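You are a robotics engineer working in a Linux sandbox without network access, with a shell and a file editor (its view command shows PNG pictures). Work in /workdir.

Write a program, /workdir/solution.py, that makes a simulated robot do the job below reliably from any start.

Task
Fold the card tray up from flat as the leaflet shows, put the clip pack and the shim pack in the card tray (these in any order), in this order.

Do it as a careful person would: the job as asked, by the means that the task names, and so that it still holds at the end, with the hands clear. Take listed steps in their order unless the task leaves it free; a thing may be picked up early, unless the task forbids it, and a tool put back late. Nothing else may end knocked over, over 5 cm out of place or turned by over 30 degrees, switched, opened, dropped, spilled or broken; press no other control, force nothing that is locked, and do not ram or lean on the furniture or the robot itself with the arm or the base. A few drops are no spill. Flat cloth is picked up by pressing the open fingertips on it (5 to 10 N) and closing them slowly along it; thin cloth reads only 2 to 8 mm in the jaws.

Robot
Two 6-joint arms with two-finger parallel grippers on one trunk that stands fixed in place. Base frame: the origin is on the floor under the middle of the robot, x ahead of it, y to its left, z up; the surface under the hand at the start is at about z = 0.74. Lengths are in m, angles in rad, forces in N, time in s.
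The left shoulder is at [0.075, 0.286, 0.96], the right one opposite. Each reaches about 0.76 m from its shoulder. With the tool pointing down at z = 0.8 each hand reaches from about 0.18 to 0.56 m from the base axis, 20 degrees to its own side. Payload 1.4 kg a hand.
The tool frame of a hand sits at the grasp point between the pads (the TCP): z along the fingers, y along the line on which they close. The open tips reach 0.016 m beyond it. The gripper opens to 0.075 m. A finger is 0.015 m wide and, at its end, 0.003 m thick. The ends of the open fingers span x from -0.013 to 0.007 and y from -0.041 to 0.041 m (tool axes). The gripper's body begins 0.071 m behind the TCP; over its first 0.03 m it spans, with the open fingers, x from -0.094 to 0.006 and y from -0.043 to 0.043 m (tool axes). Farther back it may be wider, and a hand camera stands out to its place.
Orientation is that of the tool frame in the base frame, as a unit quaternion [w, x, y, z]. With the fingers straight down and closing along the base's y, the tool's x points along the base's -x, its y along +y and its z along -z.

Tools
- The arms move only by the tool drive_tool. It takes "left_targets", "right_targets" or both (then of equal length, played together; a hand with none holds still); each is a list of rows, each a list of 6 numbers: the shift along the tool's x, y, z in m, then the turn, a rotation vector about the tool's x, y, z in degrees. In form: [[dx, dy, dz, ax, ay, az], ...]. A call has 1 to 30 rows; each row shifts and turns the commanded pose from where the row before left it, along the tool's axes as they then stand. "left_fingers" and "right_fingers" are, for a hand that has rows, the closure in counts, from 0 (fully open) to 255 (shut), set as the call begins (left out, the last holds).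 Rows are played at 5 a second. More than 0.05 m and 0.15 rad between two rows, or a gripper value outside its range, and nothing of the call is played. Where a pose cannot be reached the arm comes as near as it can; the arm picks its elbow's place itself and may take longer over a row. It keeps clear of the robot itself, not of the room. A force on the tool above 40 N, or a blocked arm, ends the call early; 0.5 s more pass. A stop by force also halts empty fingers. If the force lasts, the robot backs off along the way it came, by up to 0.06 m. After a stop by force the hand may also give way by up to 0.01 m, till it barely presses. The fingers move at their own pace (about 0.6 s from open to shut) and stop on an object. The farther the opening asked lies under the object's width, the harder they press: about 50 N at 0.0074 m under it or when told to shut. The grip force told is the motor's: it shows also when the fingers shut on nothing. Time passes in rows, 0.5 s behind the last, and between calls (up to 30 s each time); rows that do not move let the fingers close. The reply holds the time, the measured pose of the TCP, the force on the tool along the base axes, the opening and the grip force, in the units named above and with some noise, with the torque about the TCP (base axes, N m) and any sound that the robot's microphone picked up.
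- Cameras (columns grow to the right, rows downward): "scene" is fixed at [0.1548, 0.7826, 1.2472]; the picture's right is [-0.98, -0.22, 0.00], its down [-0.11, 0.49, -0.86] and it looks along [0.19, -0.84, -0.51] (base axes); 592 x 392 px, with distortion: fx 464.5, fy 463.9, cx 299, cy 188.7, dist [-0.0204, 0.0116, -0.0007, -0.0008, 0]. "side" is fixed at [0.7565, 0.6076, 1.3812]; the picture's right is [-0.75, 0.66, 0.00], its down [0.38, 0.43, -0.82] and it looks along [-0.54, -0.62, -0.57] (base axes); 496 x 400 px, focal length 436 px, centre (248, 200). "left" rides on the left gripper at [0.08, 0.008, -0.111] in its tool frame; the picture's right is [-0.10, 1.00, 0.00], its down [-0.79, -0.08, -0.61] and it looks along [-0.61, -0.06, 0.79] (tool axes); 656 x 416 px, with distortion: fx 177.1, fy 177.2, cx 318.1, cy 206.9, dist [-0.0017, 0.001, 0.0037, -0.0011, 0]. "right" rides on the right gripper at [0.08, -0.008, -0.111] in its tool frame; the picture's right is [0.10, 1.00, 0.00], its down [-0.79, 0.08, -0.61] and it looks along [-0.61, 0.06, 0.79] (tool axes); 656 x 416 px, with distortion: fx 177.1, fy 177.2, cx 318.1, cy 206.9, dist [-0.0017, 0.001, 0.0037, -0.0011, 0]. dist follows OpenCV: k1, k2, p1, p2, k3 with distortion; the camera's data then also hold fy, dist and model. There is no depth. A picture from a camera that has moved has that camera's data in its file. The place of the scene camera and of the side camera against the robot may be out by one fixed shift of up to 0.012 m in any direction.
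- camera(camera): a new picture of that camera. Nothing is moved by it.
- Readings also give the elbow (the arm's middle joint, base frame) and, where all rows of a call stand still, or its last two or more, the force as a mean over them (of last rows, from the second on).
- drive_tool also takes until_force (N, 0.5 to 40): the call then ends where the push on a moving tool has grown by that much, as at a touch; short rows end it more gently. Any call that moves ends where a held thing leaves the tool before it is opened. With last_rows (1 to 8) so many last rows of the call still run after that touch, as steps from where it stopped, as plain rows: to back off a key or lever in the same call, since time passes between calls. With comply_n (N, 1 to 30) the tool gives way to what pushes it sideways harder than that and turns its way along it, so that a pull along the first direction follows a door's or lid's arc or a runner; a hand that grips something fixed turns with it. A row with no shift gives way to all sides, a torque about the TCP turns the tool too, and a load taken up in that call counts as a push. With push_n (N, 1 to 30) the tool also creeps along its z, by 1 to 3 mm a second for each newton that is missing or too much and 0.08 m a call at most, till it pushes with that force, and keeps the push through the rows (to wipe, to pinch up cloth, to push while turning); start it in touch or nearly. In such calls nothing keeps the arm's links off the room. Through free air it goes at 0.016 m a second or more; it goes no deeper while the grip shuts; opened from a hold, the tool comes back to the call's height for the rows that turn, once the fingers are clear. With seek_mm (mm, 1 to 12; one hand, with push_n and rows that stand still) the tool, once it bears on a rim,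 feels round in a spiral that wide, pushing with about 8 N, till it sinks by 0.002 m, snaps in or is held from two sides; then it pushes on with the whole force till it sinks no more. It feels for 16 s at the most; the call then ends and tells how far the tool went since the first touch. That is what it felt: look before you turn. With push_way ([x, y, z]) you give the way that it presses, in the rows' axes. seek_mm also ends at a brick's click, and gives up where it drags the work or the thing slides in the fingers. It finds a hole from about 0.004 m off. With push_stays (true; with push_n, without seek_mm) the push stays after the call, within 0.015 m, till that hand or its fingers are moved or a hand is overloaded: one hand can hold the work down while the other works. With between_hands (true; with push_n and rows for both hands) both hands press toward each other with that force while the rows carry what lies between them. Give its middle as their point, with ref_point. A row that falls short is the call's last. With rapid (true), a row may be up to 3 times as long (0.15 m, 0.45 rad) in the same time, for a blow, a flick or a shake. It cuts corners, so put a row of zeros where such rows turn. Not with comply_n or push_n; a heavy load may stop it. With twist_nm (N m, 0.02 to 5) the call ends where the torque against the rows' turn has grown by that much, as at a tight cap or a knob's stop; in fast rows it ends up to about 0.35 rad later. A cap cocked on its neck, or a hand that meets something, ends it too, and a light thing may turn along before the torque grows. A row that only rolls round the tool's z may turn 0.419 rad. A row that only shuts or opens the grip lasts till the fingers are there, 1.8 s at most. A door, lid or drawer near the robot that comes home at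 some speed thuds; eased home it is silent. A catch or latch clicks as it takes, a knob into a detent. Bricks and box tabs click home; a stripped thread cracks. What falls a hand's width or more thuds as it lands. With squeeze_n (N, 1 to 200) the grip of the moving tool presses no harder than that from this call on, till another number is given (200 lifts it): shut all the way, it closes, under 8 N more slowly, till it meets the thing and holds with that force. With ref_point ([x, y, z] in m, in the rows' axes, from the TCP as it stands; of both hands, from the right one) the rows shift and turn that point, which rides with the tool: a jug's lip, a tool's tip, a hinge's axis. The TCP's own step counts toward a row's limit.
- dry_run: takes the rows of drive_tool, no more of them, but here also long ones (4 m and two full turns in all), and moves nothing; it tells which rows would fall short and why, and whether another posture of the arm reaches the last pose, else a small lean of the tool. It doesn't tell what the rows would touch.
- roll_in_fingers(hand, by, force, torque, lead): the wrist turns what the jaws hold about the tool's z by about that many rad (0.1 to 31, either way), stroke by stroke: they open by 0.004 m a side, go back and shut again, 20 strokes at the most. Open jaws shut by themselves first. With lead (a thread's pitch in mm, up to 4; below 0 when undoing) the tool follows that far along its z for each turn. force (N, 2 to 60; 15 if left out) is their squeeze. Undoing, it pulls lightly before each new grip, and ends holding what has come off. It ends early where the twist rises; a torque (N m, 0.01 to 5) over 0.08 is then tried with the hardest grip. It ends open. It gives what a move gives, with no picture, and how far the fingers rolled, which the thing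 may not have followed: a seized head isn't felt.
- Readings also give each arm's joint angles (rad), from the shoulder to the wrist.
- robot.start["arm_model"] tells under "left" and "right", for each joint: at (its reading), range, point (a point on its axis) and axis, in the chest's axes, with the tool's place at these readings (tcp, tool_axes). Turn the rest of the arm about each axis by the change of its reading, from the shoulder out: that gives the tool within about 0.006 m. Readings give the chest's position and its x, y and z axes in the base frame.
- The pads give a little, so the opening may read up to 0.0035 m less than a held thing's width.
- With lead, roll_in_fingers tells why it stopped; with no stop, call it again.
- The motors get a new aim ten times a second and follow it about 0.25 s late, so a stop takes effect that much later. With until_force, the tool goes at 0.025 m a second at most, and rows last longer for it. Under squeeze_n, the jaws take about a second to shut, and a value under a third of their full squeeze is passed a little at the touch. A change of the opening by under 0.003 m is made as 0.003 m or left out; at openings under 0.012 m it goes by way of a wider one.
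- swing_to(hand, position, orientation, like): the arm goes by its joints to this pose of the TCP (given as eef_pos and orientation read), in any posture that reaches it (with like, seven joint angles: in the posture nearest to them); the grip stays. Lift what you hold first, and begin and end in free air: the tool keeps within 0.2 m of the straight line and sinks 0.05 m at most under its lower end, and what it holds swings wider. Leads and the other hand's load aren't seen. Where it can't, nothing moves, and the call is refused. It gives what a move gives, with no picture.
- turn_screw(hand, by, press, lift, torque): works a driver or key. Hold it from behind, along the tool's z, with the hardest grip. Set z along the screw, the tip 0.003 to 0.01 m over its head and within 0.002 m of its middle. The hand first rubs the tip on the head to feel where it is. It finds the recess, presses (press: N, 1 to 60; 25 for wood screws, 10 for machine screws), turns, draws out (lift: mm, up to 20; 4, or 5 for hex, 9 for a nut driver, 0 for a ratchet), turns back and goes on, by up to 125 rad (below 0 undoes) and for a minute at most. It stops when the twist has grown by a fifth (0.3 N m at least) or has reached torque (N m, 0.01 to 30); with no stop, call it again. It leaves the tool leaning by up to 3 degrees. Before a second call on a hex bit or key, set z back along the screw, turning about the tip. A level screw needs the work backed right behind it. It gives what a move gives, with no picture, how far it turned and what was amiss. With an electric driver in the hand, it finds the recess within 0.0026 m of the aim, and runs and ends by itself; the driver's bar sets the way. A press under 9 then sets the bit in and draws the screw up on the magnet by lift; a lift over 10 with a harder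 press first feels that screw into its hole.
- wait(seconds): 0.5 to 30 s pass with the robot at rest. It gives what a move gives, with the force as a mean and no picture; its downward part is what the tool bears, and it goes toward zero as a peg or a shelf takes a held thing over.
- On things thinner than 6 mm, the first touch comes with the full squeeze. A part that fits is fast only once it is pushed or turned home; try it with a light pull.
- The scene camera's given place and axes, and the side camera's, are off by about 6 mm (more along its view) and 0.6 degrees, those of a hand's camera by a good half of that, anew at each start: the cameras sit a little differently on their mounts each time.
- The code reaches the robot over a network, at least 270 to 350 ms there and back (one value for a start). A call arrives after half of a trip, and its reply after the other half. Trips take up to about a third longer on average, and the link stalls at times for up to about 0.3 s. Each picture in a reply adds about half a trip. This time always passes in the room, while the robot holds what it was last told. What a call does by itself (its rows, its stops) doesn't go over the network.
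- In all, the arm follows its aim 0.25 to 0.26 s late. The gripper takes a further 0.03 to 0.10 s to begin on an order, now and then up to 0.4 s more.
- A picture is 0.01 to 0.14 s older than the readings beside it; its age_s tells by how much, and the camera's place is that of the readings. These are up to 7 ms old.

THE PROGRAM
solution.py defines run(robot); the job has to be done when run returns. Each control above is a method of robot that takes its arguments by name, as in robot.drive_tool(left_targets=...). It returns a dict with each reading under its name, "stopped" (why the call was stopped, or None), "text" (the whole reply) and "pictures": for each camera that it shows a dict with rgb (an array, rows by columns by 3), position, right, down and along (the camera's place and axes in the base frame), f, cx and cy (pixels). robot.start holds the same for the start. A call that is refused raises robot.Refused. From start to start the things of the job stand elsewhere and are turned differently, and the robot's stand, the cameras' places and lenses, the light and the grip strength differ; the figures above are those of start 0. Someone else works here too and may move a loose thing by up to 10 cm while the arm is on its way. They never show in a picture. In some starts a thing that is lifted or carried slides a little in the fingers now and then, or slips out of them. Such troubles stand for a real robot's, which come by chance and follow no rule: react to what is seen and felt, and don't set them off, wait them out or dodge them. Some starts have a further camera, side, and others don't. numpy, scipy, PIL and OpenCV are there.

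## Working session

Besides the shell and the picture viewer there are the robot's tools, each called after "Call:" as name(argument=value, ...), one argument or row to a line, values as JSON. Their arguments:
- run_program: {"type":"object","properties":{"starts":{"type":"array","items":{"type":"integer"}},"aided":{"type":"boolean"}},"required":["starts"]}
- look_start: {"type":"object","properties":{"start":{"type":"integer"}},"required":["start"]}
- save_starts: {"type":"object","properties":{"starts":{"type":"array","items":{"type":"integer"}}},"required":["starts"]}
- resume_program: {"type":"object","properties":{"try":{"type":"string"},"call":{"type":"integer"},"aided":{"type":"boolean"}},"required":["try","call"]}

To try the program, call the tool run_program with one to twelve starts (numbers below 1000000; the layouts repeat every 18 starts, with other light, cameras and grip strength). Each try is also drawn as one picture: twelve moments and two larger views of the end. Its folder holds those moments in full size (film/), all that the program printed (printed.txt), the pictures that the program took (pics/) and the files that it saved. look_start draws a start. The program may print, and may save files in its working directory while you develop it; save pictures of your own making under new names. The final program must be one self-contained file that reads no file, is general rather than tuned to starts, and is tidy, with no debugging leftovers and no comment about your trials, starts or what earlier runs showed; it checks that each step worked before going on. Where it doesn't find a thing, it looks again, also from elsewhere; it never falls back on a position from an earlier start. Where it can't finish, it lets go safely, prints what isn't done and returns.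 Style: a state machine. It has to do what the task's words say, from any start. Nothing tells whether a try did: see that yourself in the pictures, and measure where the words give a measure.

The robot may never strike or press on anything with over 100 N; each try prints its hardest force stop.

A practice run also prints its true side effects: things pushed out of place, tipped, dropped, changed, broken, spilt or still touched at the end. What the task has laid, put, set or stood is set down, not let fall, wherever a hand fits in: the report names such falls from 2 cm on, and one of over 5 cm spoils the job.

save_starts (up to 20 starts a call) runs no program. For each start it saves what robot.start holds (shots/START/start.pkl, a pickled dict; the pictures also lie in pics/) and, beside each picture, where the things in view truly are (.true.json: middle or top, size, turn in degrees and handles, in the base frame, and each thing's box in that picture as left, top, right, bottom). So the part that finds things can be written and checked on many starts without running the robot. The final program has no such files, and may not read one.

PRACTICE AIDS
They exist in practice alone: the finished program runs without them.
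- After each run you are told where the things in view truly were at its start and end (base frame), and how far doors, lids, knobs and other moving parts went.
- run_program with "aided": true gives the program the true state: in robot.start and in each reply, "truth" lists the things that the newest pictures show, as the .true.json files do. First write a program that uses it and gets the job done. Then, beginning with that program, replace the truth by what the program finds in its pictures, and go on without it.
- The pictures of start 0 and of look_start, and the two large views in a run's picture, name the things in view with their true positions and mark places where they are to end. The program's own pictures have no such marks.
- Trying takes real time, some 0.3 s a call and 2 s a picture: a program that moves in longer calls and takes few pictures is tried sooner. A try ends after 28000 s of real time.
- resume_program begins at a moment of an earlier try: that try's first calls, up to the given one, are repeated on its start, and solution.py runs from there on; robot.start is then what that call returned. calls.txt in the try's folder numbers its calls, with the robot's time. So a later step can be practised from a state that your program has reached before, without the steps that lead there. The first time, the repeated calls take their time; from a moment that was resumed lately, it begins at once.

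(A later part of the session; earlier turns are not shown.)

View /workdir/v/scene0.png

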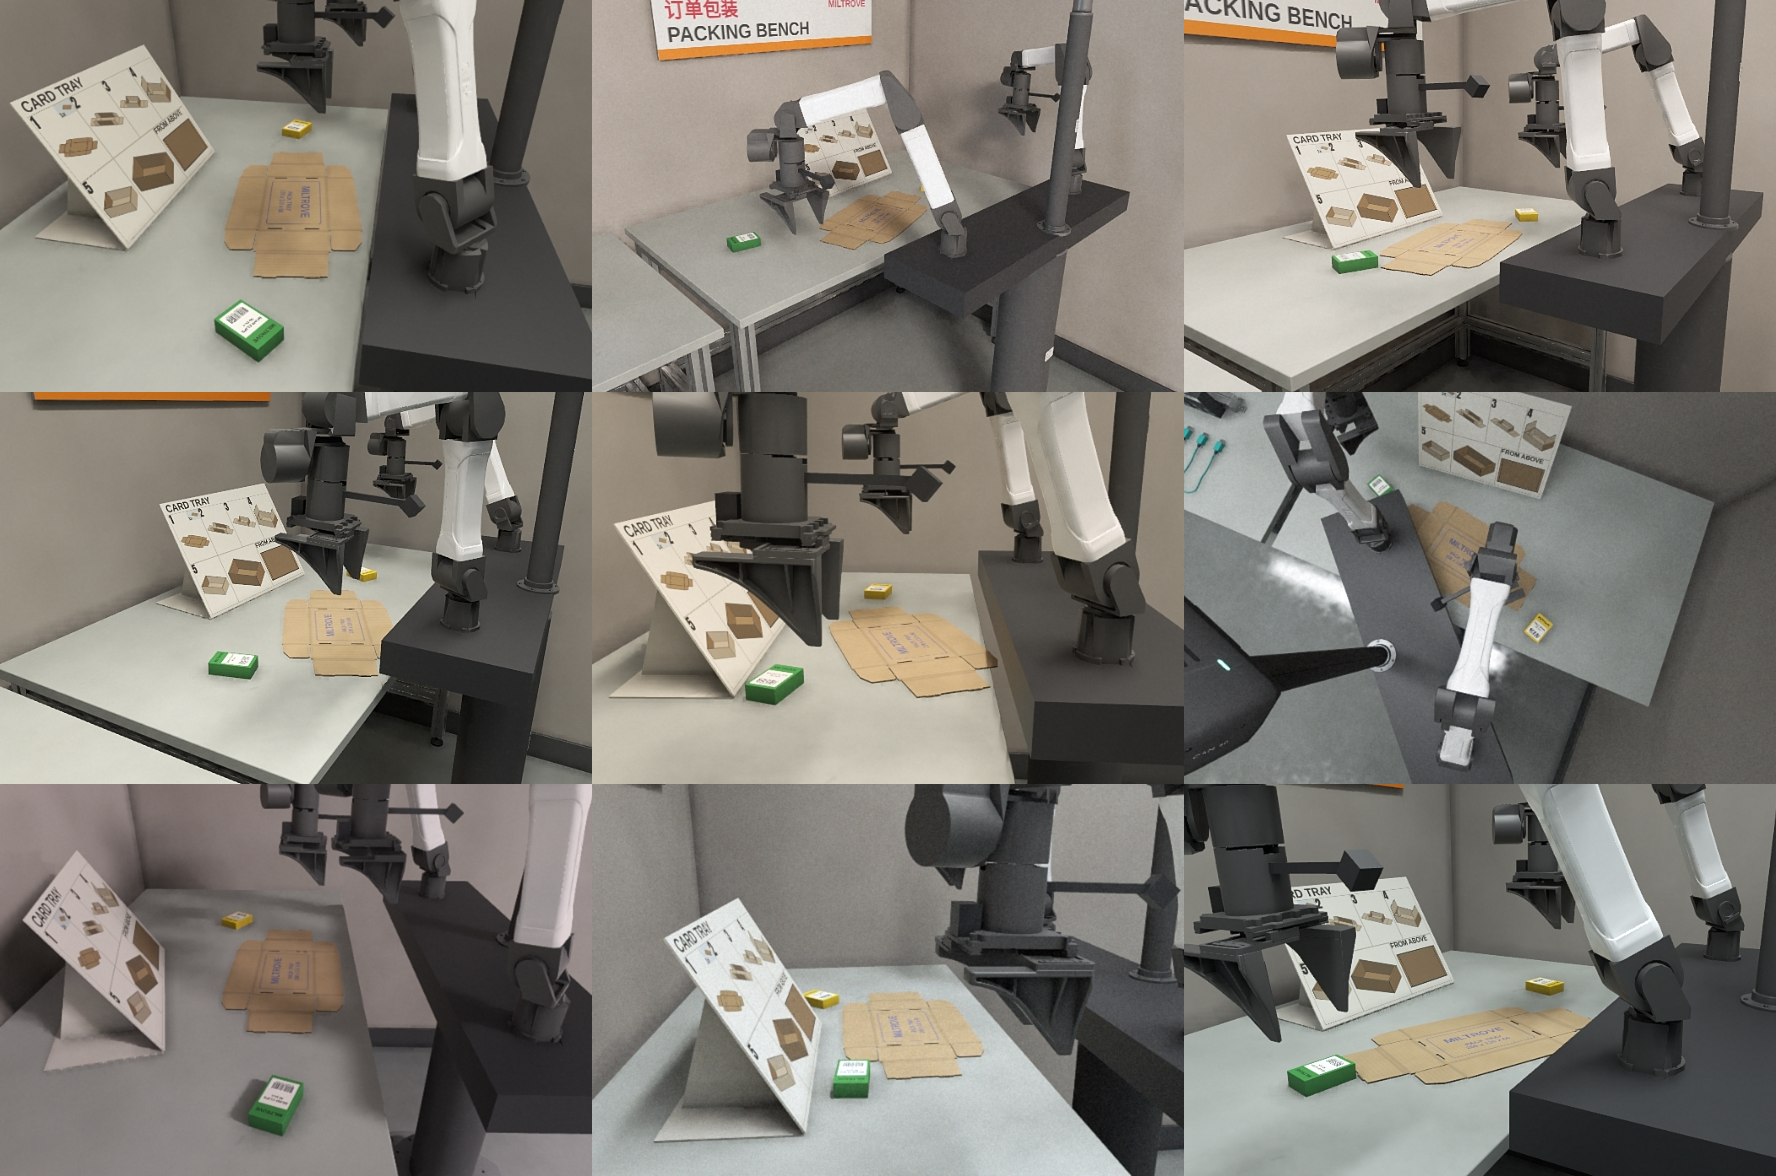

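View /workdir/v/scene1.png

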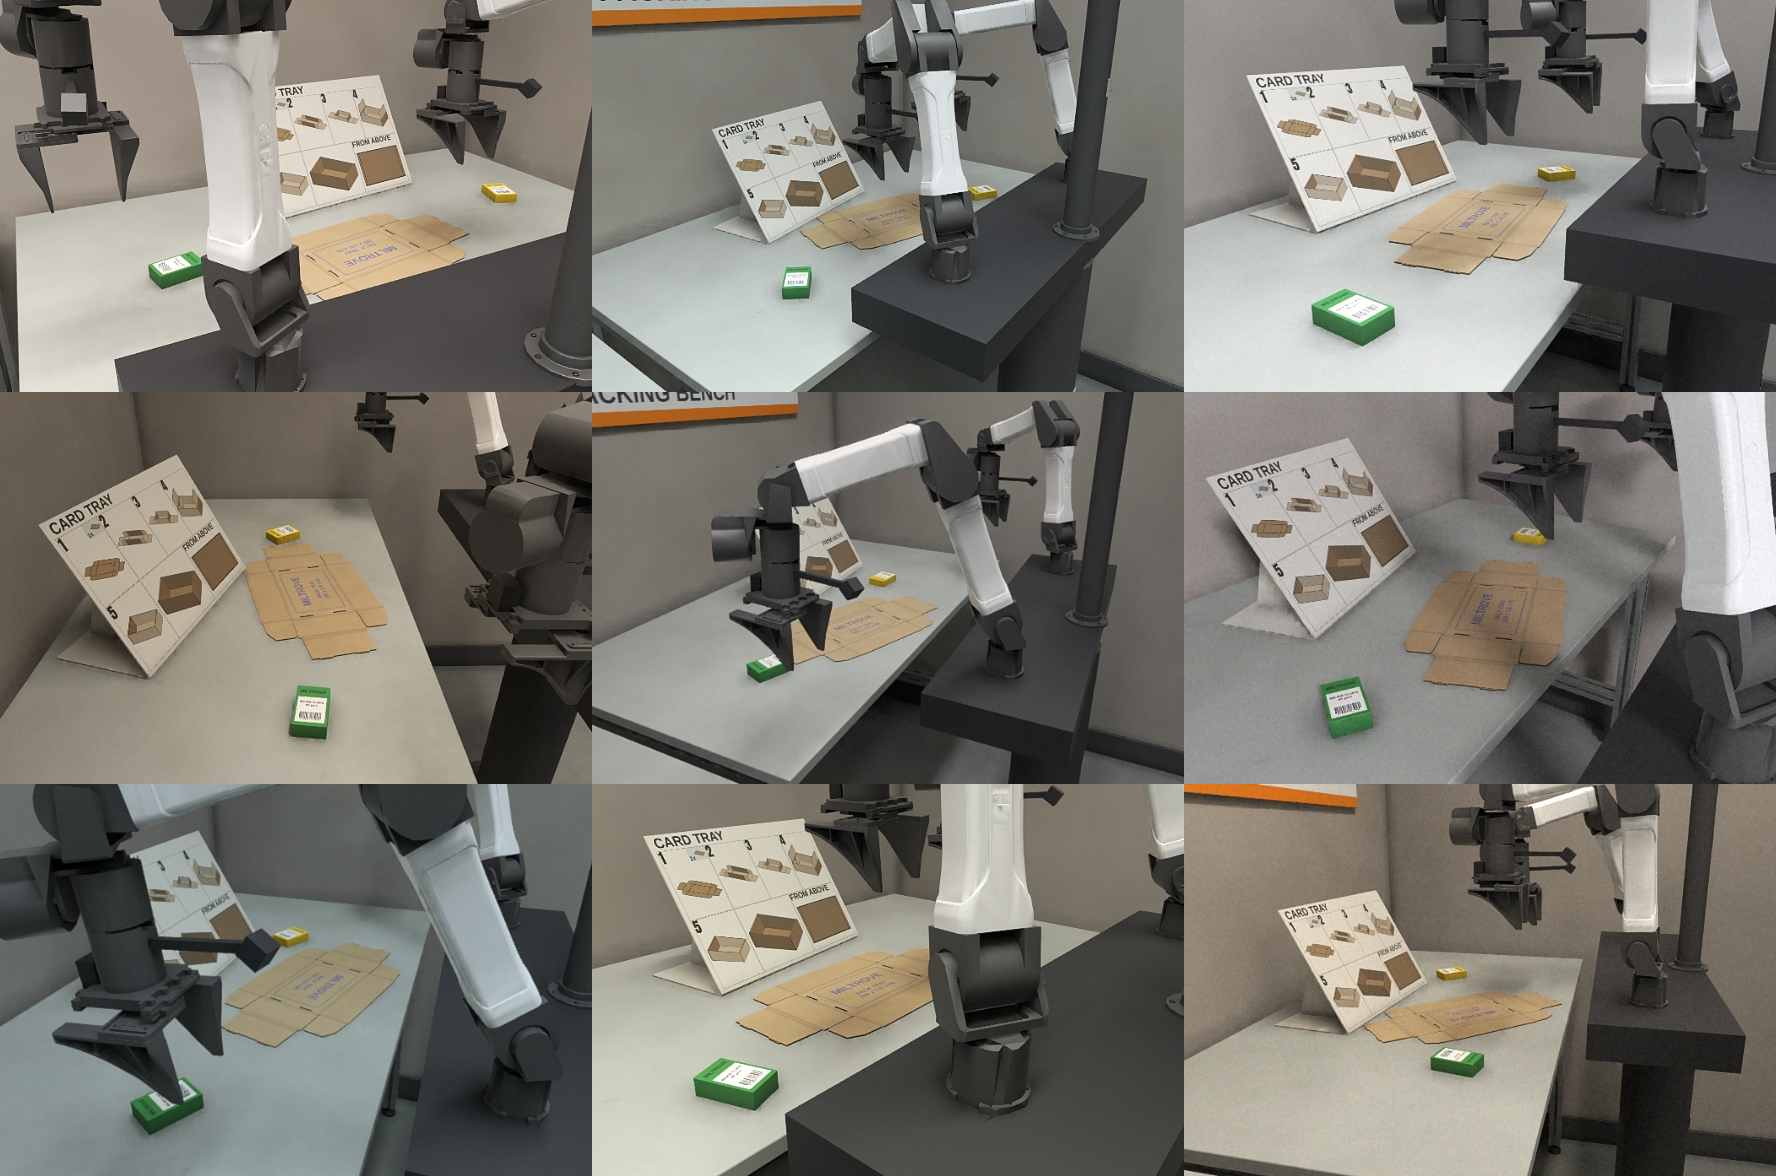

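View /workdir/v/left0.png

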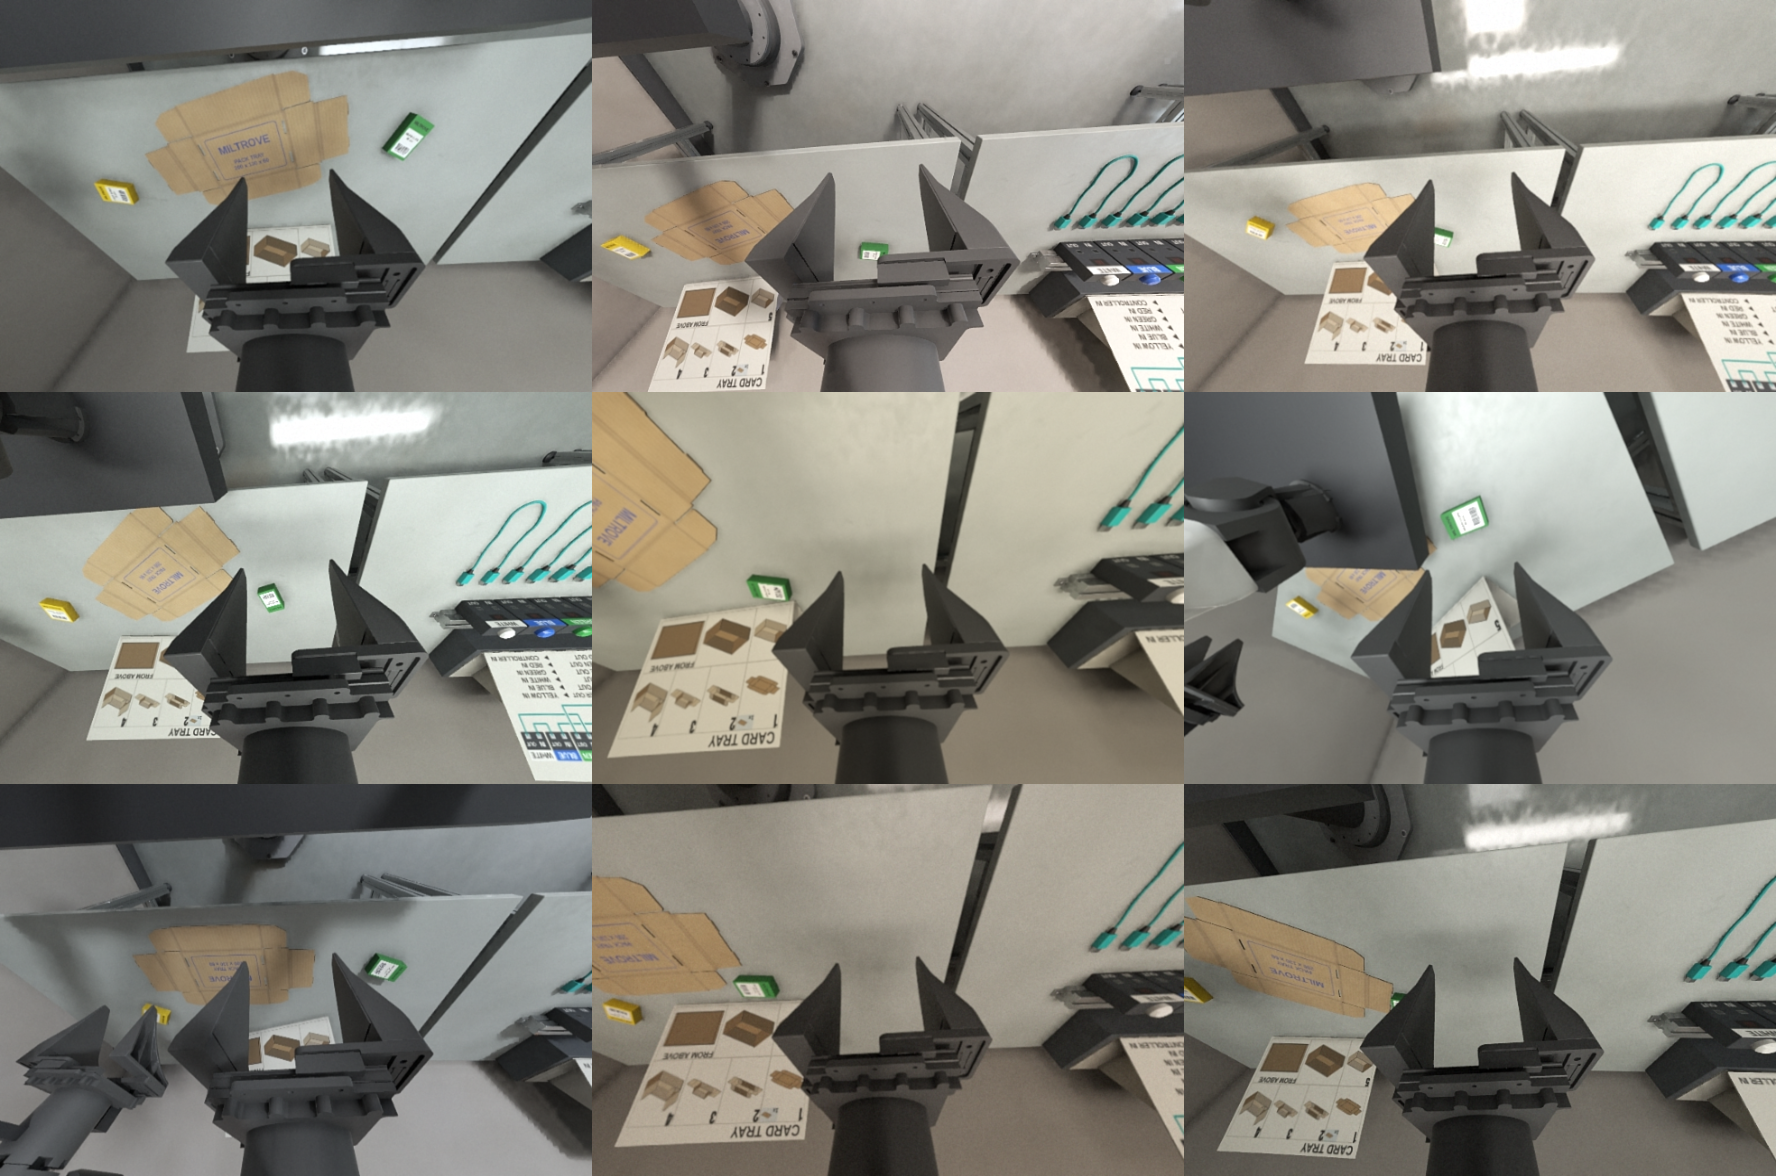

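```bash
cd /workdir; python3 - <<'E'
import pickle,numpy as np,cv2
def g(s,c): return pickle.load(open(f'/workdir/shots/{s}/start.pkl','rb'))['pictures'][c]['rgb'][:,:,::-1]
a=cv2.resize(g(11,'scene')[55:240,50:290],None,fx=5,fy=5,interpolation=cv2.INTER_CUBIC)
cv2.imwrite('v/a.png',a)
ims=[cv2.resize(g(9,'scene')[0:230,0:180],(900,1150),interpolation=cv2.INTER_CUBIC),cv2.resize(g(4,'scene')[30:260,90:270],(900,1150),interpolation=cv2.INTER_CUBIC)]
cv2.imwrite('v/b.png',np.hstack(ims))
ims=[cv2.resize(g(s,'side'),(496,400)) for s in range(12)]
cv2.imwrite('v/c.png',np.vstack([np.hstack(ims[4*i:4*i+4]) for i in range(3)]))
E
```

```text
(no output)
```

View /workdir/v/a.png

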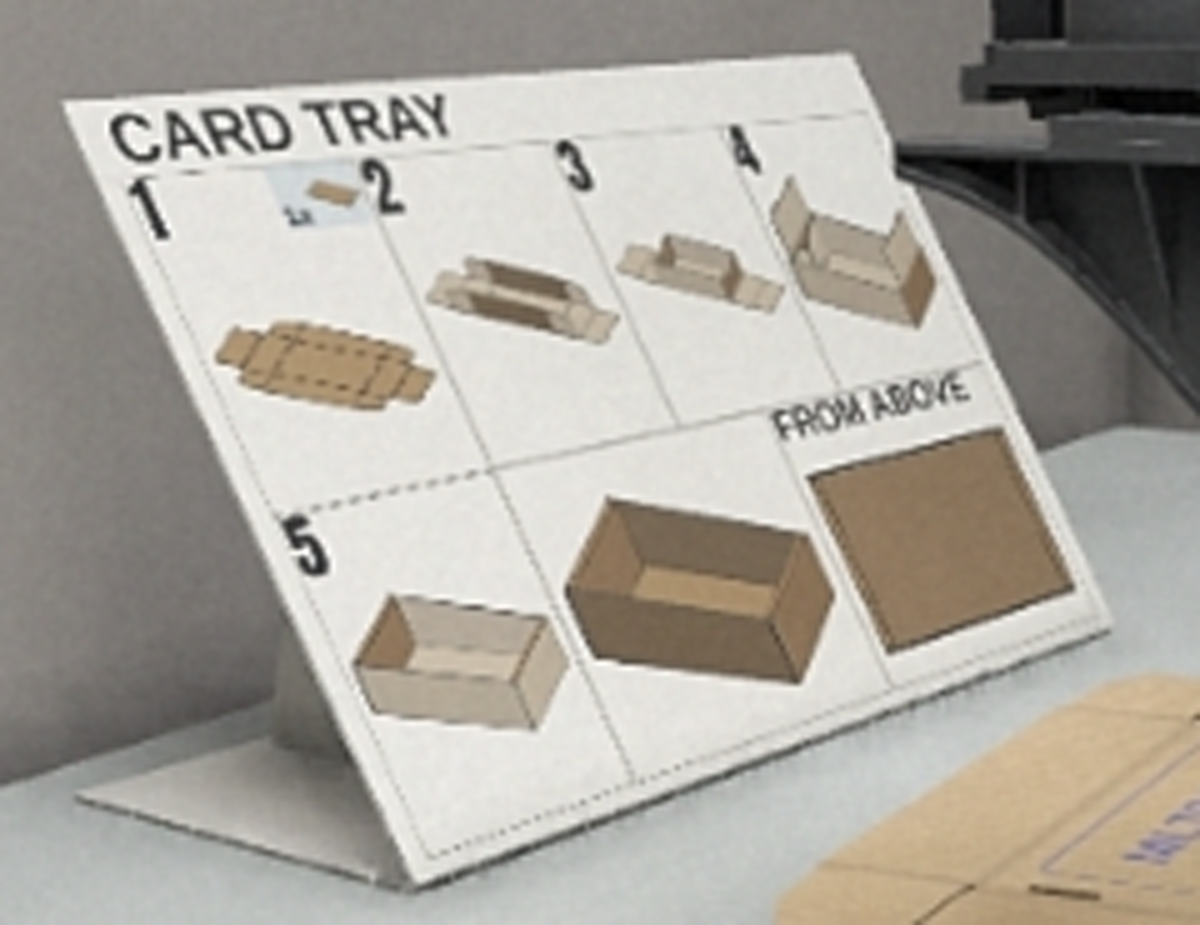

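View /workdir/v/b.png

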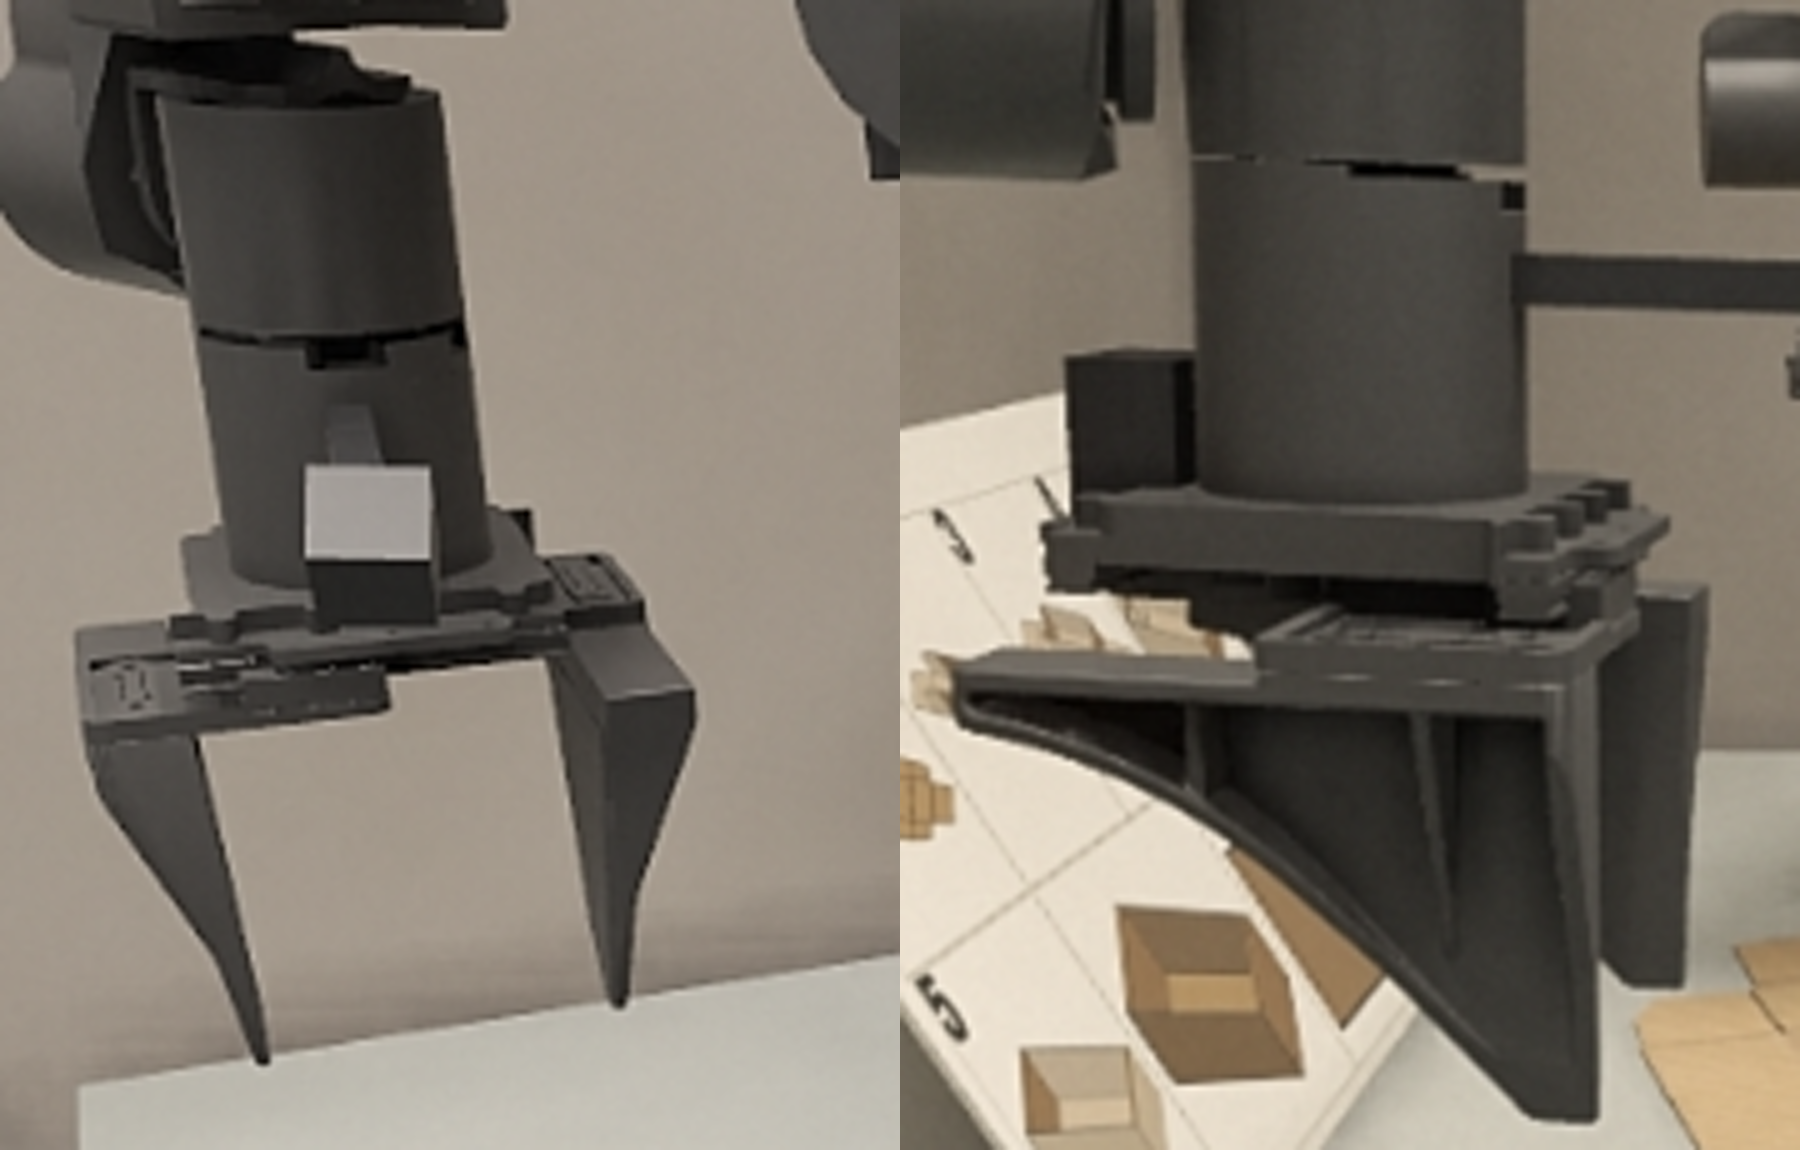

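View /workdir/v/c.png

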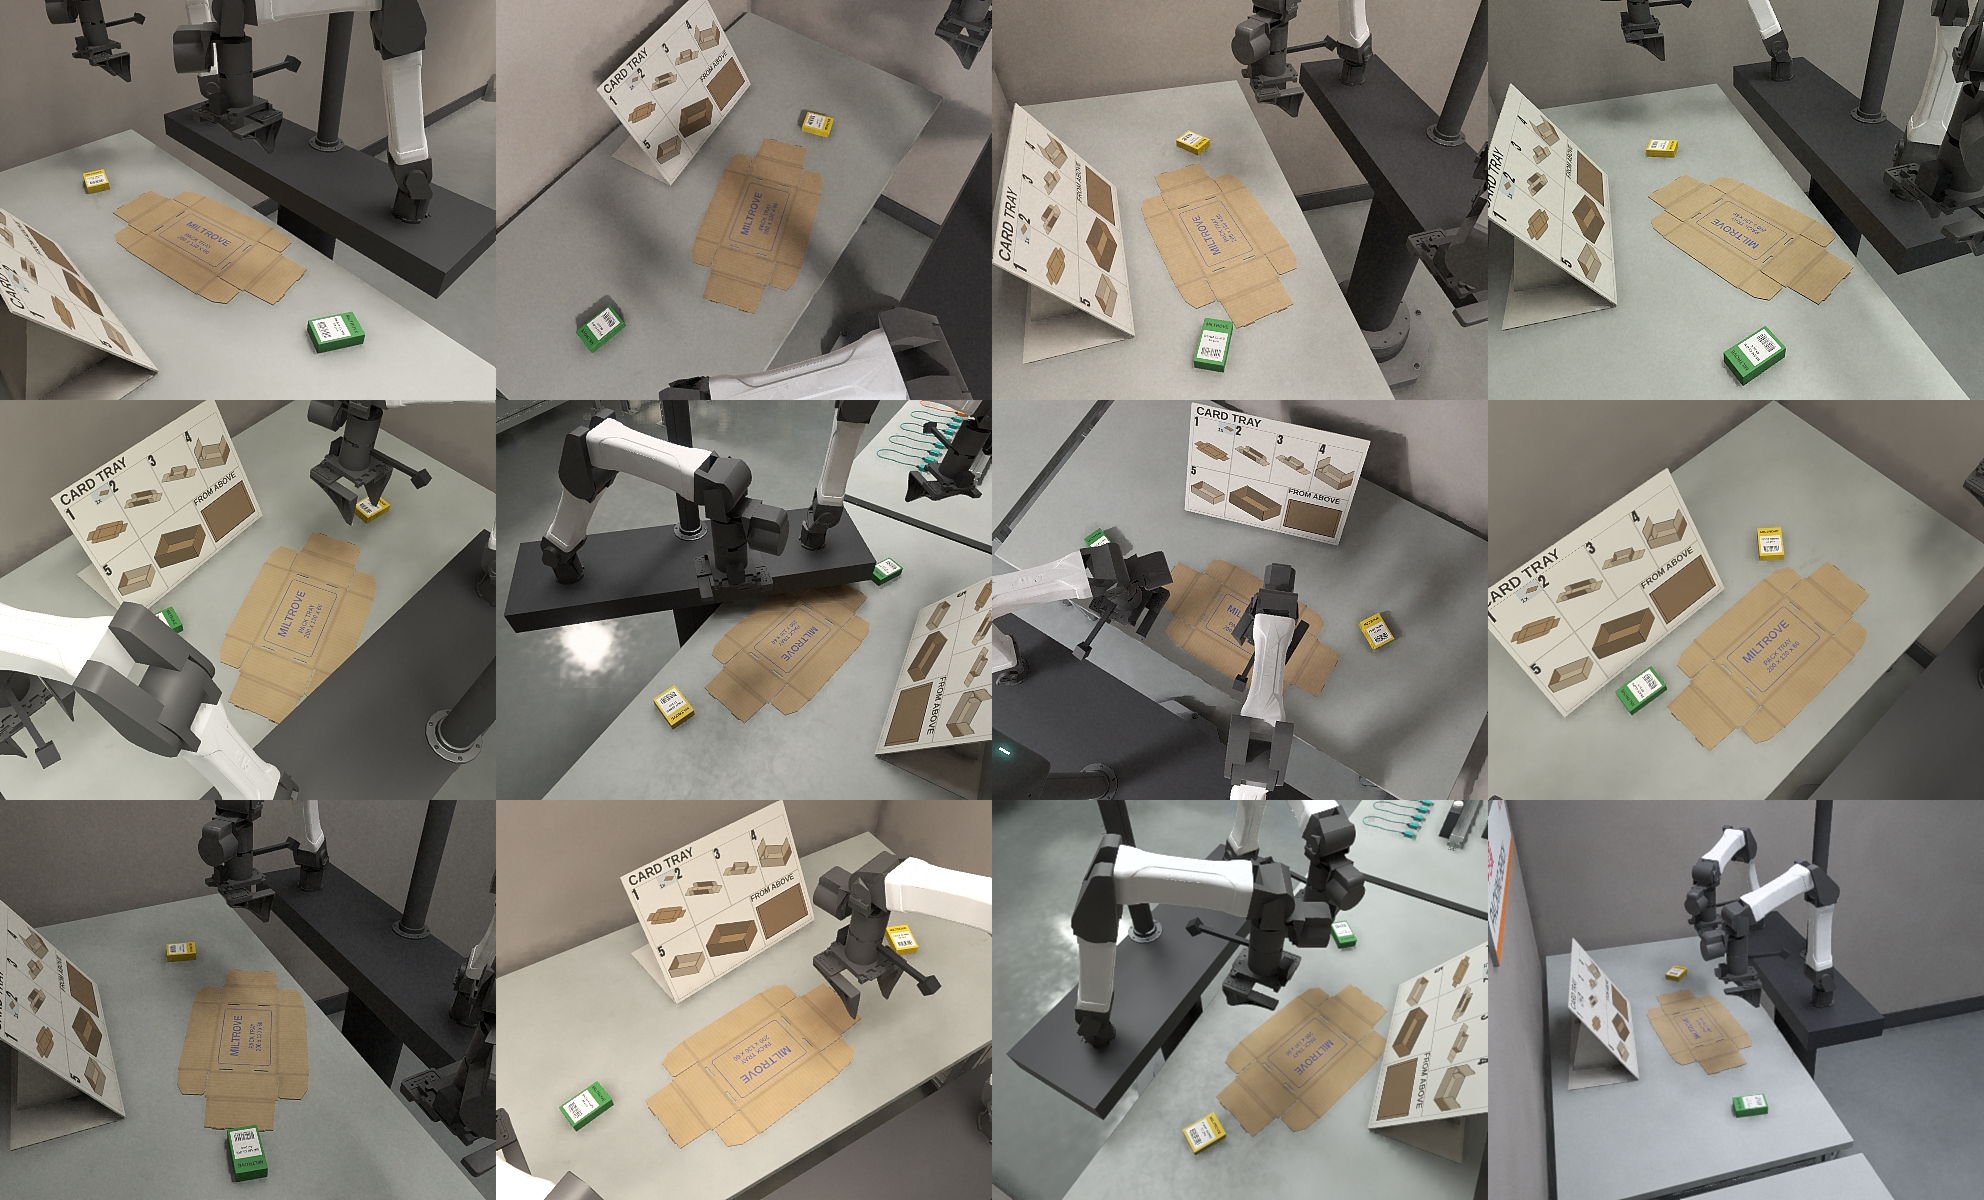

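```bash
cd /workdir; cat > solution.py <<'E'
import numpy as np, time, os, sys
def run(robot):
    print([a for a in dir(robot) if not a.startswith('_')])
    def show(tag,r):
        print('==',tag, list(r.keys()), list(r.get('pictures',{})))
        print(r['text'])
    print(robot.start.keys())
    Z=[0]*6
    show('still',robot.drive_tool(left_targets=[Z]))
    show('still',robot.drive_tool(left_targets=[Z]*3))
    show('fwd',robot.drive_tool(left_targets=[[-0.02,0,0.02,0,0,0]]*4,left_fingers=255))
    show('still',robot.drive_tool(left_targets=[Z]*3))
    r=robot.camera(camera='left');show('cam',r);print(r.get('truth'))
    show('dry',robot.dry_run(left_targets=[[-0.3,0,0.02,0,0,0]]))
    show('down',robot.drive_tool(left_targets=[[0,0,0.03,0,0,0]]*5))
    show('touch',robot.drive_tool(left_targets=[[0,0,0.005,0,0,0]]*12,until_force=5))
    show('still',robot.drive_tool(left_targets=[Z]*3))
    robot.camera(camera='left')
    for i in range(6):
        r=robot.drive_tool(left_targets=[[0,0,0.004,0,0,0],Z,Z]);print(r['t'],r['left_eef_pos'],r['left_orientation'],r['left_ft_force'],r['stopped'])
    robot.camera(camera='left')
    robot.camera(camera='side')
    for i in range(10):
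        r=robot.drive_tool(left_targets=[[0,0,-0.004,0,0,0],Z,Z]);print(r['t'],r['left_eef_pos'],r['left_orientation'],r['left_ft_force'],r['stopped'])
    show('wait',robot.wait(seconds=1))
    show('up',robot.drive_tool(left_targets=[[0,0,-0.03,0,0,0]]*3))
    robot.camera(camera='left')
E
```

```text
(no output)
```

Call:
run_program(
  starts=[0],
  aided=true,
)

```text
start 0: the program ran to its end; ended at 41 s after 31 calls; force stops 0; side effects: none; picture: runs/002_start0/film.png
truly, at the start (base frame, m): card tray middle [0.337, -0.027, 0.741], turned 101.0 degrees; clip pack middle [0.322, 0.342, 0.753], turned 62.0 degrees; card tray inside top [0.333, -0.028, 0.743], turned 101.0 degrees; shim pack middle [0.411, -0.395, 0.751], turned 164.0 degrees; card tray right back ear middle [0.217, 0.088, 0.741], turned to 0.0 degrees (shut 90.0, open 0.0); card tray right outer wall middle [0.311, 0.11, 0.741], turned to 0.0 degrees (shut 90.0, open 0.0); card tray right wall top middle [0.305, 0.145, 0.741], turned to 0.0 degrees (shut 90.0, open 0.0); card tray right inner wall middle [0.299, 0.178, 0.741], turned to 0.0 degrees (shut 90.0, open 0.0); card tray back wall middle [0.24, -0.045, 0.741], turned to 0.0 degrees (shut 90.0, open 0.0); card tray right front ear middle [0.408, 0.123, 0.741], turned to 0.0 degrees (shut 90.0, open 0.0); card tray front wall middle [0.434, -0.009, 0.741], turned to 0.0 degrees (shut 90.0, open 0.0); card tray left back ear middle [0.266, -0.177, 0.741], turned to 0.0 degrees (shut 90.0, open 0.0); card tray left outer wall middle [0.363, -0.165, 0.741], turned to 0.0 degrees (shut 90.0, open 0.0); card tray left inner wall middle [0.375, -0.233, 0.741], turned to 0.0 degrees (shut 90.0, open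 0.0); card tray left wall top middle [0.369, -0.199, 0.741], turned to 0.0 degrees (shut 90.0, open 0.0); card tray left front ear middle [0.457, -0.142, 0.741], turned to 0.0 degrees (shut 90.0, open 0.0)
truly, at the end (base frame, m): card tray middle [0.337, -0.027, 0.741], turned 101.0 degrees; clip pack middle [0.322, 0.342, 0.753], turned 62.0 degrees; card tray inside top [0.333, -0.028, 0.743], turned 101.0 degrees; shim pack middle [0.411, -0.395, 0.751], turned 164.0 degrees; card tray right outer wall middle [0.311, 0.11, 0.741], turned to -0.0 degrees (shut 90.0, open 0.0); card tray right front ear middle [0.408, 0.123, 0.742], turned to 0.0 degrees (shut 90.0, open 0.0); card tray right wall top middle [0.305, 0.145, 0.741], turned to -0.0 degrees (shut 90.0, open 0.0); card tray front wall middle [0.434, -0.009, 0.741], turned to -0.0 degrees (shut 90.0, open 0.0); card tray right inner wall middle [0.299, 0.178, 0.741], turned to 0.0 degrees (shut 90.0, open 0.0); card tray right back ear middle [0.217, 0.088, 0.741], turned to 0.0 degrees (shut 90.0, open 0.0); card tray back wall middle [0.24, -0.045, 0.741], turned to -0.0 degrees (shut 90.0, open 0.0); card tray left outer wall middle [0.363, -0.165, 0.741], turned to -0.0 degrees (shut 90.0, open 0.0); card tray left front ear middle [0.457, -0.142, 0.741], turned to -0.0 degrees (shut 90.0, open 0.0); card tray left back ear middle [0.266, -0.178, 0.741], turned to -0.0 degrees (shut 90.0, open 0.0); card tray left wall top middle [0.369, -0.199, 0.741], turned to 0.0 degrees (shut 90.0, open 0.0); card tray left inner wall middle [0.375, -0.233, 0.741], turned to 0.0 degrees (shut 90.0, open 0.0)
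truly, parts that move: card tray right back ear turns from 90 (shut) to 0 (open) degrees: 0 at the start, 0 to 0 on the way, 0 at the end; card tray right outer wall turns from 90 (shut) to 0 (open) degrees: 0 at the start, 0 to 0 on the way, -0 at the end; card tray right wall top turns from 90 (shut) to 0 (open) degrees: 0 at the start, 0 to 0 on the way, -0 at the end; card tray right inner wall turns from 90 (shut) to 0 (open) degrees: 0 at the start, 0 to 0 on the way, 0 at the end; card tray back wall turns from 90 (shut) to 0 (open) degrees: 0 at the start, 0 to 0 on the way, -0 at the end; card tray right front ear turns from 90 (shut) to 0 (open) degrees: 0 at the start, 0 to 0 on the way, 0 at the end; card tray front wall turns from 90 (shut) to 0 (open) degrees: 0 at the start, 0 to 0 on the way, -0 at the end; card tray left back ear turns from 90 (shut) to 0 (open) degrees: 0 at the start, 0 to 0 on the way, -0 at the end
0.7637] [-0.004, 0.005, 1.0, -0.004] [1.9, -0.9, -2.9] None
== wait ['stopped', 'text', 't', 'left_eef_pos', 'left_orientation', 'left_ft_force', 'left_mean force', 'left_moment', 'left_grip_width', 'left_gripper_force', 'left_joint angles', 'left_elbow', 'right_eef_pos', 'right_orientation', 'right_ft_force', 'right_mean force', 'right_moment', 'right_grip_width', 'right_gripper_force', 'right_joint angles', 'right_elbow', 'chest position', 'chest axes', 'truth', 'pictures'] []
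t: 38.7
left_eef_pos: [0.3403, 0.0598, 0.7639]
left_orientation: [-0.004, 0.005, 1.0, -0.004]
left_ft_force: [2.2, -1.0, -2.2]
left_mean force: [1.59, -0.95, -2.54]
left_moment: [-0.03, -0.03, -0.01]
left_grip_width: 0.0
left_gripper_force: 31.7
left_joint angles: [0.634, 0.754, 0.0, 1.686, 0.705, 1.56, 0.625]
left_elbow: [0.2219, 0.1812, 1.1522]
right_eef_pos: [0.2503, -0.4816, 0.99]
right_orientation: [-0.006, 0.004, 1.0, 0.0]
right_ft_force: [0.0, 0.1, -1.0]
right_mean force: [0.0, -0.19, 0.09]
right_moment: [0.0, 0.01, 0.0]
right_grip_width: 0.0751
right_gripper_force: 0.1
right_joint angles: [-0.656, 0.101, 0.0, 1.681, 1.368, 1.58, -0.646]
right_elbow: [0.0971, -0.3281, 1.2231]
chest position: [-0.0003, -0.0001, 0.9602]
chest axes: [[1.0, 0.0, 0.0], [0.0, 1.0, 0.0], [0.0, 0.0, 1.0]]
== up ['stopped', 'text', 't', 'left_eef_pos', 'left_orientation', 'left_ft_force', 'left_moment', 'left_grip_width', 'left_gripper_force', 'left_joint angles', 'left_elbow', 'right_eef_pos', 'right_orientation', 'right_ft_force', 'right_moment', 'right_grip_width', 'right_gripper_force', 'right_joint angles', 'right_elbow', "left joints allow a turn about the tool's z of", 'chest position', 'chest axes', 'truth', 'pictures'] []
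t: 40.1
left_eef_pos: [0.3455, 0.0579, 0.8549]
left_orientation: [0.006, 0.005, 1.0, -0.01]
left_ft_force: [-0.5, 0.6, -1.2]
left_moment: [-0.04, -0.03, 0.01]
left_grip_width: 0.0
left_gripper_force: 31.4
left_joint angles: [0.63, 0.586, 0.0, 1.566, 0.967, 1.56, 0.621]
left_elbow: [0.194, 0.2019, 1.1799]
right_eef_pos: [0.2503, -0.4816, 0.99]
right_orientation: [-0.006, 0.004, 1.0, 0.0]
right_ft_force: [0.0, 0.1, 0.4]
right_moment: [0.01, 0.01, 0.01]
right_grip_width: 0.0751
right_gripper_force: 0.1
right_joint angles: [-0.656, 0.101, 0.0, 1.681, 1.368, 1.58, -0.646]
right_elbow: [0.0971, -0.3281, 1.2231]
left joints allow a turn about the tool's z of: [2.793, -1.396]
chest position: [-0.0003, -0.0001, 0.9602]
chest axes: [[1.0, 0.0, 0.0], [0.0, 1.0, 0.0], [0.0, 0.0, 1.0]]
```

```bash
cd /workdir; ls -R runs/002_start0; cut -c1-300 runs/002_start0/printed.txt | grep -v '^right\|^chest\|elbow'; cat runs/002_start0/calls.txt | cut -c1-150 | head
```

```text
runs/002_start0:
calls.txt
film
film.png
pics
printed.txt
solution.py

runs/002_start0/film:
00_0s.png
01_6s.png
02_6s.png
03_11s.png
04_17s.png
05_22s.png
06_22s.png
07_28s.png
08_34s.png
09_40s.png
10_40s.png
11_41s.png

runs/002_start0/pics:
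000_left.json
000_left.png
000_right.json
000_right.png
000_scene.json
000_scene.png
000_side.json
000_side.png
006_left.json
006_left.png
012_left.json
012_left.png
020_left.json
020_left.png
021_side.json
021_side.png
038_left.json
038_left.png
['Refused', 'start']
t: 0.9
left_eef_pos: [0.2634, 0.0648, 1.0071]
left_orientation: [-0.001, 0.005, 1.0, -0.005]
left_ft_force: [-0.1, 0.2, -0.2]
left_mean force: [-0.17, -0.44, -0.14]
left_moment: [0.01, 0.02, 0.0]
left_grip_width: 0.0751
left_gripper_force: 0.1
left_joint angles: [0.756, 0.269, 0.0, 1.412, 1.456, 1.56, 0.745]
left joints allow a turn about the tool's z of: [2.967, -1.222]
t: 2.4
left_eef_pos: [0.2634, 0.0648, 1.0071]
left_orientation: [-0.001, 0.005, 1.0, -0.005]
left_ft_force: [0.2, 0.3, -0.2]
left_mean force: [-0.08, 0.0, -0.07]
left_moment: [-0.02, -0.01, 0.05]
left_grip_width: 0.0751
left_gripper_force: 0.1
left_joint angles: [0.756, 0.269, 0.0, 1.412, 1.456, 1.56, 0.745]
left joints allow a turn about the tool's z of: [2.967, -1.222]
t: 4.0
left_eef_pos: [0.3359, 0.0659, 0.9289]
left_orientation: [-0.007, 0.0, 1.0, 0.001]
left_ft_force: [-5.7, 3.5, -2.2]
left_moment: [0.03, 0.05, 0.07]
left_grip_width: 0.0
left_gripper_force: 31.2
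left_joint angles: [0.628, 0.508, 0.0, 1.393, 1.253, 1.564, 0.628]
left joints allow a turn about the tool's z of: [2.793, -1.396]
t: 5.5
left_eef_pos: [0.337, 0.0652, 0.9287]
left_orientation: [-0.005, 0.003, 1.0, -0.001]
left_ft_force: [-4.7, 3.4, -1.7]
left_mean force: [-4.63, 2.81, -1.49]
left_moment: [0.04, -0.03, 0.03]
left_grip_width: 0.0
left_gripper_force: 31.8
left_joint angles: [0.628, 0.508, 0.0, 1.391, 1.25, 1.564, 0.621]
left joints allow a turn about the tool's z of: [2.793, -1.396]
== cam ['stopped', 'text', 'taken', 'truth', 'pictures'] ['left']
taken
[{'name': 'card tray', 'centre': [0.337, -0.027, 0.741], 'size': [0.216, 0.133, 0.003], 'yaw': 101.0, 'tilt': 0, 'foot_top_z': [0.74, 0.743]}, {'name': 'clip pack', 'centre': [0.322, 0.342, 0.753], 'size': [0.052, 0.085, 0.026], 'yaw': 62.0, 'tilt': 0, 'foot_top_z': [0.74, 0.766]}, {'name': 'card tr
== dry ['stopped', 'text', 'left hand would fall short', 'truth', 'pictures'] []
left hand would fall short: row 1 (row 1: joint 4 at its end (1 is at the shoulder); short by 0.203 m and 0.0 rad; no clear posture reaches the last pose from here)
t: 8.1
left_eef_pos: [0.3409, 0.0606, 0.785]
left_orientation: [-0.003, 0.004, 1.0, -0.002]
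left_ft_force: [0.0, -0.7, 1.9]
left_moment: [0.08, 0.03, 0.01]
left_grip_width: 0.0
left_gripper_force: 31.3
left_joint angles: [0.634, 0.707, 0.0, 1.674, 0.763, 1.564, 0.625]
left joints allow a turn about the tool's z of: [2.793, -1.396]
t: 10.7
left_eef_pos: [0.3459, 0.0563, 0.7603]
left_orientation: [0.007, 0.005, 1.0, -0.011]
left_ft_force: [0.7, -0.3, 1.0]
left_moment: [0.04, 0.01, 0.01]
left_grip_width: 0.0
left_gripper_force: 31.7
left_joint angles: [0.634, 0.761, 0.0, 1.688, 0.67, 1.562, 0.625]
left joints allow a turn about the tool's z of: [2.793, -1.396]
stopped in row 9 (left hand): the force on the tool changed by as much as was asked; the commanded pose now lies on the row's line, as far along as the tool got
t: 12.2
left_eef_pos: [0.3459, 0.0563, 0.7604]
left_orientation: [0.007, 0.005, 1.0, -0.011]
left_ft_force: [-0.3, -0.3, 0.9]
left_mean force: [-0.08, 0.15, 0.78]
left_moment: [0.05, -0.05, 0.0]
left_grip_width: 0.0
left_gripper_force: 31.3
left_joint angles: [0.634, 0.761, 0.0, 1.688, 0.67, 1.562, 0.625]
left joints allow a turn about the tool's z of: [2.793, -1.396]
14.1 [0.3459, 0.056, 0.7601] [0.007, 0.005, 1.0, -0.011] [-0.1, -0.3, 2.4] None
15.5 [0.3458, 0.0559, 0.7598] [0.007, 0.005, 1.0, -0.011] [-0.5, 1.0, 4.3] None
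16.9 [0.3458, 0.0558, 0.7594] [0.007, 0.005, 1.0, -0.011] [-0.5, 1.6, 6.0] None
18.4 [0.3457, 0.0557, 0.7591] [0.007, 0.005, 1.0, -0.011] [-2.3, 1.5, 8.3] None
19.9 [0.3453, 0.0556, 0.7589] [0.007, 0.005, 1.0, -0.011] [-2.8, 3.0, 9.4] None
21.3 [0.3453, 0.0557, 0.7587] [0.007, 0.005, 1.0, -0.011] [-2.5, 3.0, 11.1] None
23.8 [0.3453, 0.0556, 0.7589] [0.007, 0.005, 1.0, -0.011] [-2.2, 2.4, 10.2] None
25.2 [0.3454, 0.0558, 0.7592] [0.007, 0.005, 1.0, -0.011] [-1.0, 1.8, 8.0] None
26.7 [0.3453, 0.0558, 0.7599] [0.007, 0.005, 1.0, -0.011] [-1.3, 0.8, 6.7] None
28.1 [0.3455, 0.0559, 0.7602] [0.007, 0.005, 1.0, -0.011] [-0.4, 0.0, 3.8] None
29.6 [0.3455, 0.056, 0.7604] [0.007, 0.005, 1.0, -0.011] [0.4, -0.6, 2.2] None
31.0 [0.3456, 0.0558, 0.7604] [0.006, 0.004, 1.0, -0.011] [-0.1, 0.2, 1.0] None
32.4 [0.3454, 0.056, 0.7607] [0.006, 0.004, 1.0, -0.011] [1.8, -0.8, -1.2] None
33.9 [0.344, 0.0572, 0.7611] [0.003, 0.004, 1.0, -0.009] [1.2, -1.0, -1.7] None
35.4 [0.3422, 0.0584, 0.7618] [-0.001, 0.005, 1.0, -0.006] [1.8, -1.1, -2.2] None
36.8 [0.3401, 0.0599, 0.7637] [-0.004, 0.005, 1.0, -0.004] [1.9, -0.9, -2.9] None
t: 38.7
left_eef_pos: [0.3403, 0.0598, 0.7639]
left_orientation: [-0.004, 0.005, 1.0, -0.004]
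left_ft_force: [2.2, -1.0, -2.2]
left_mean force: [1.59, -0.95, -2.54]
left_moment: [-0.03, -0.03, -0.01]
left_grip_width: 0.0
left_gripper_force: 31.7
left_joint angles: [0.634, 0.754, 0.0, 1.686, 0.705, 1.56, 0.625]
t: 40.1
left_eef_pos: [0.3455, 0.0579, 0.8549]
left_orientation: [0.006, 0.005, 1.0, -0.01]
left_ft_force: [-0.5, 0.6, -1.2]
left_moment: [-0.04, -0.03, 0.01]
left_grip_width: 0.0
left_gripper_force: 31.4
left_joint angles: [0.63, 0.586, 0.0, 1.566, 0.967, 1.56, 0.621]
left joints allow a turn about the tool's z of: [2.793, -1.396]
1 0.9 s drive_tool
2 2.4 s drive_tool
3 4.0 s drive_tool
4 5.5 s drive_tool
5 5.8 s camera
6 6.3 s dry_run
7 8.1 s drive_tool
8 10.7 s drive_tool
9 12.2 s drive_tool
10 12.5 s camera
```

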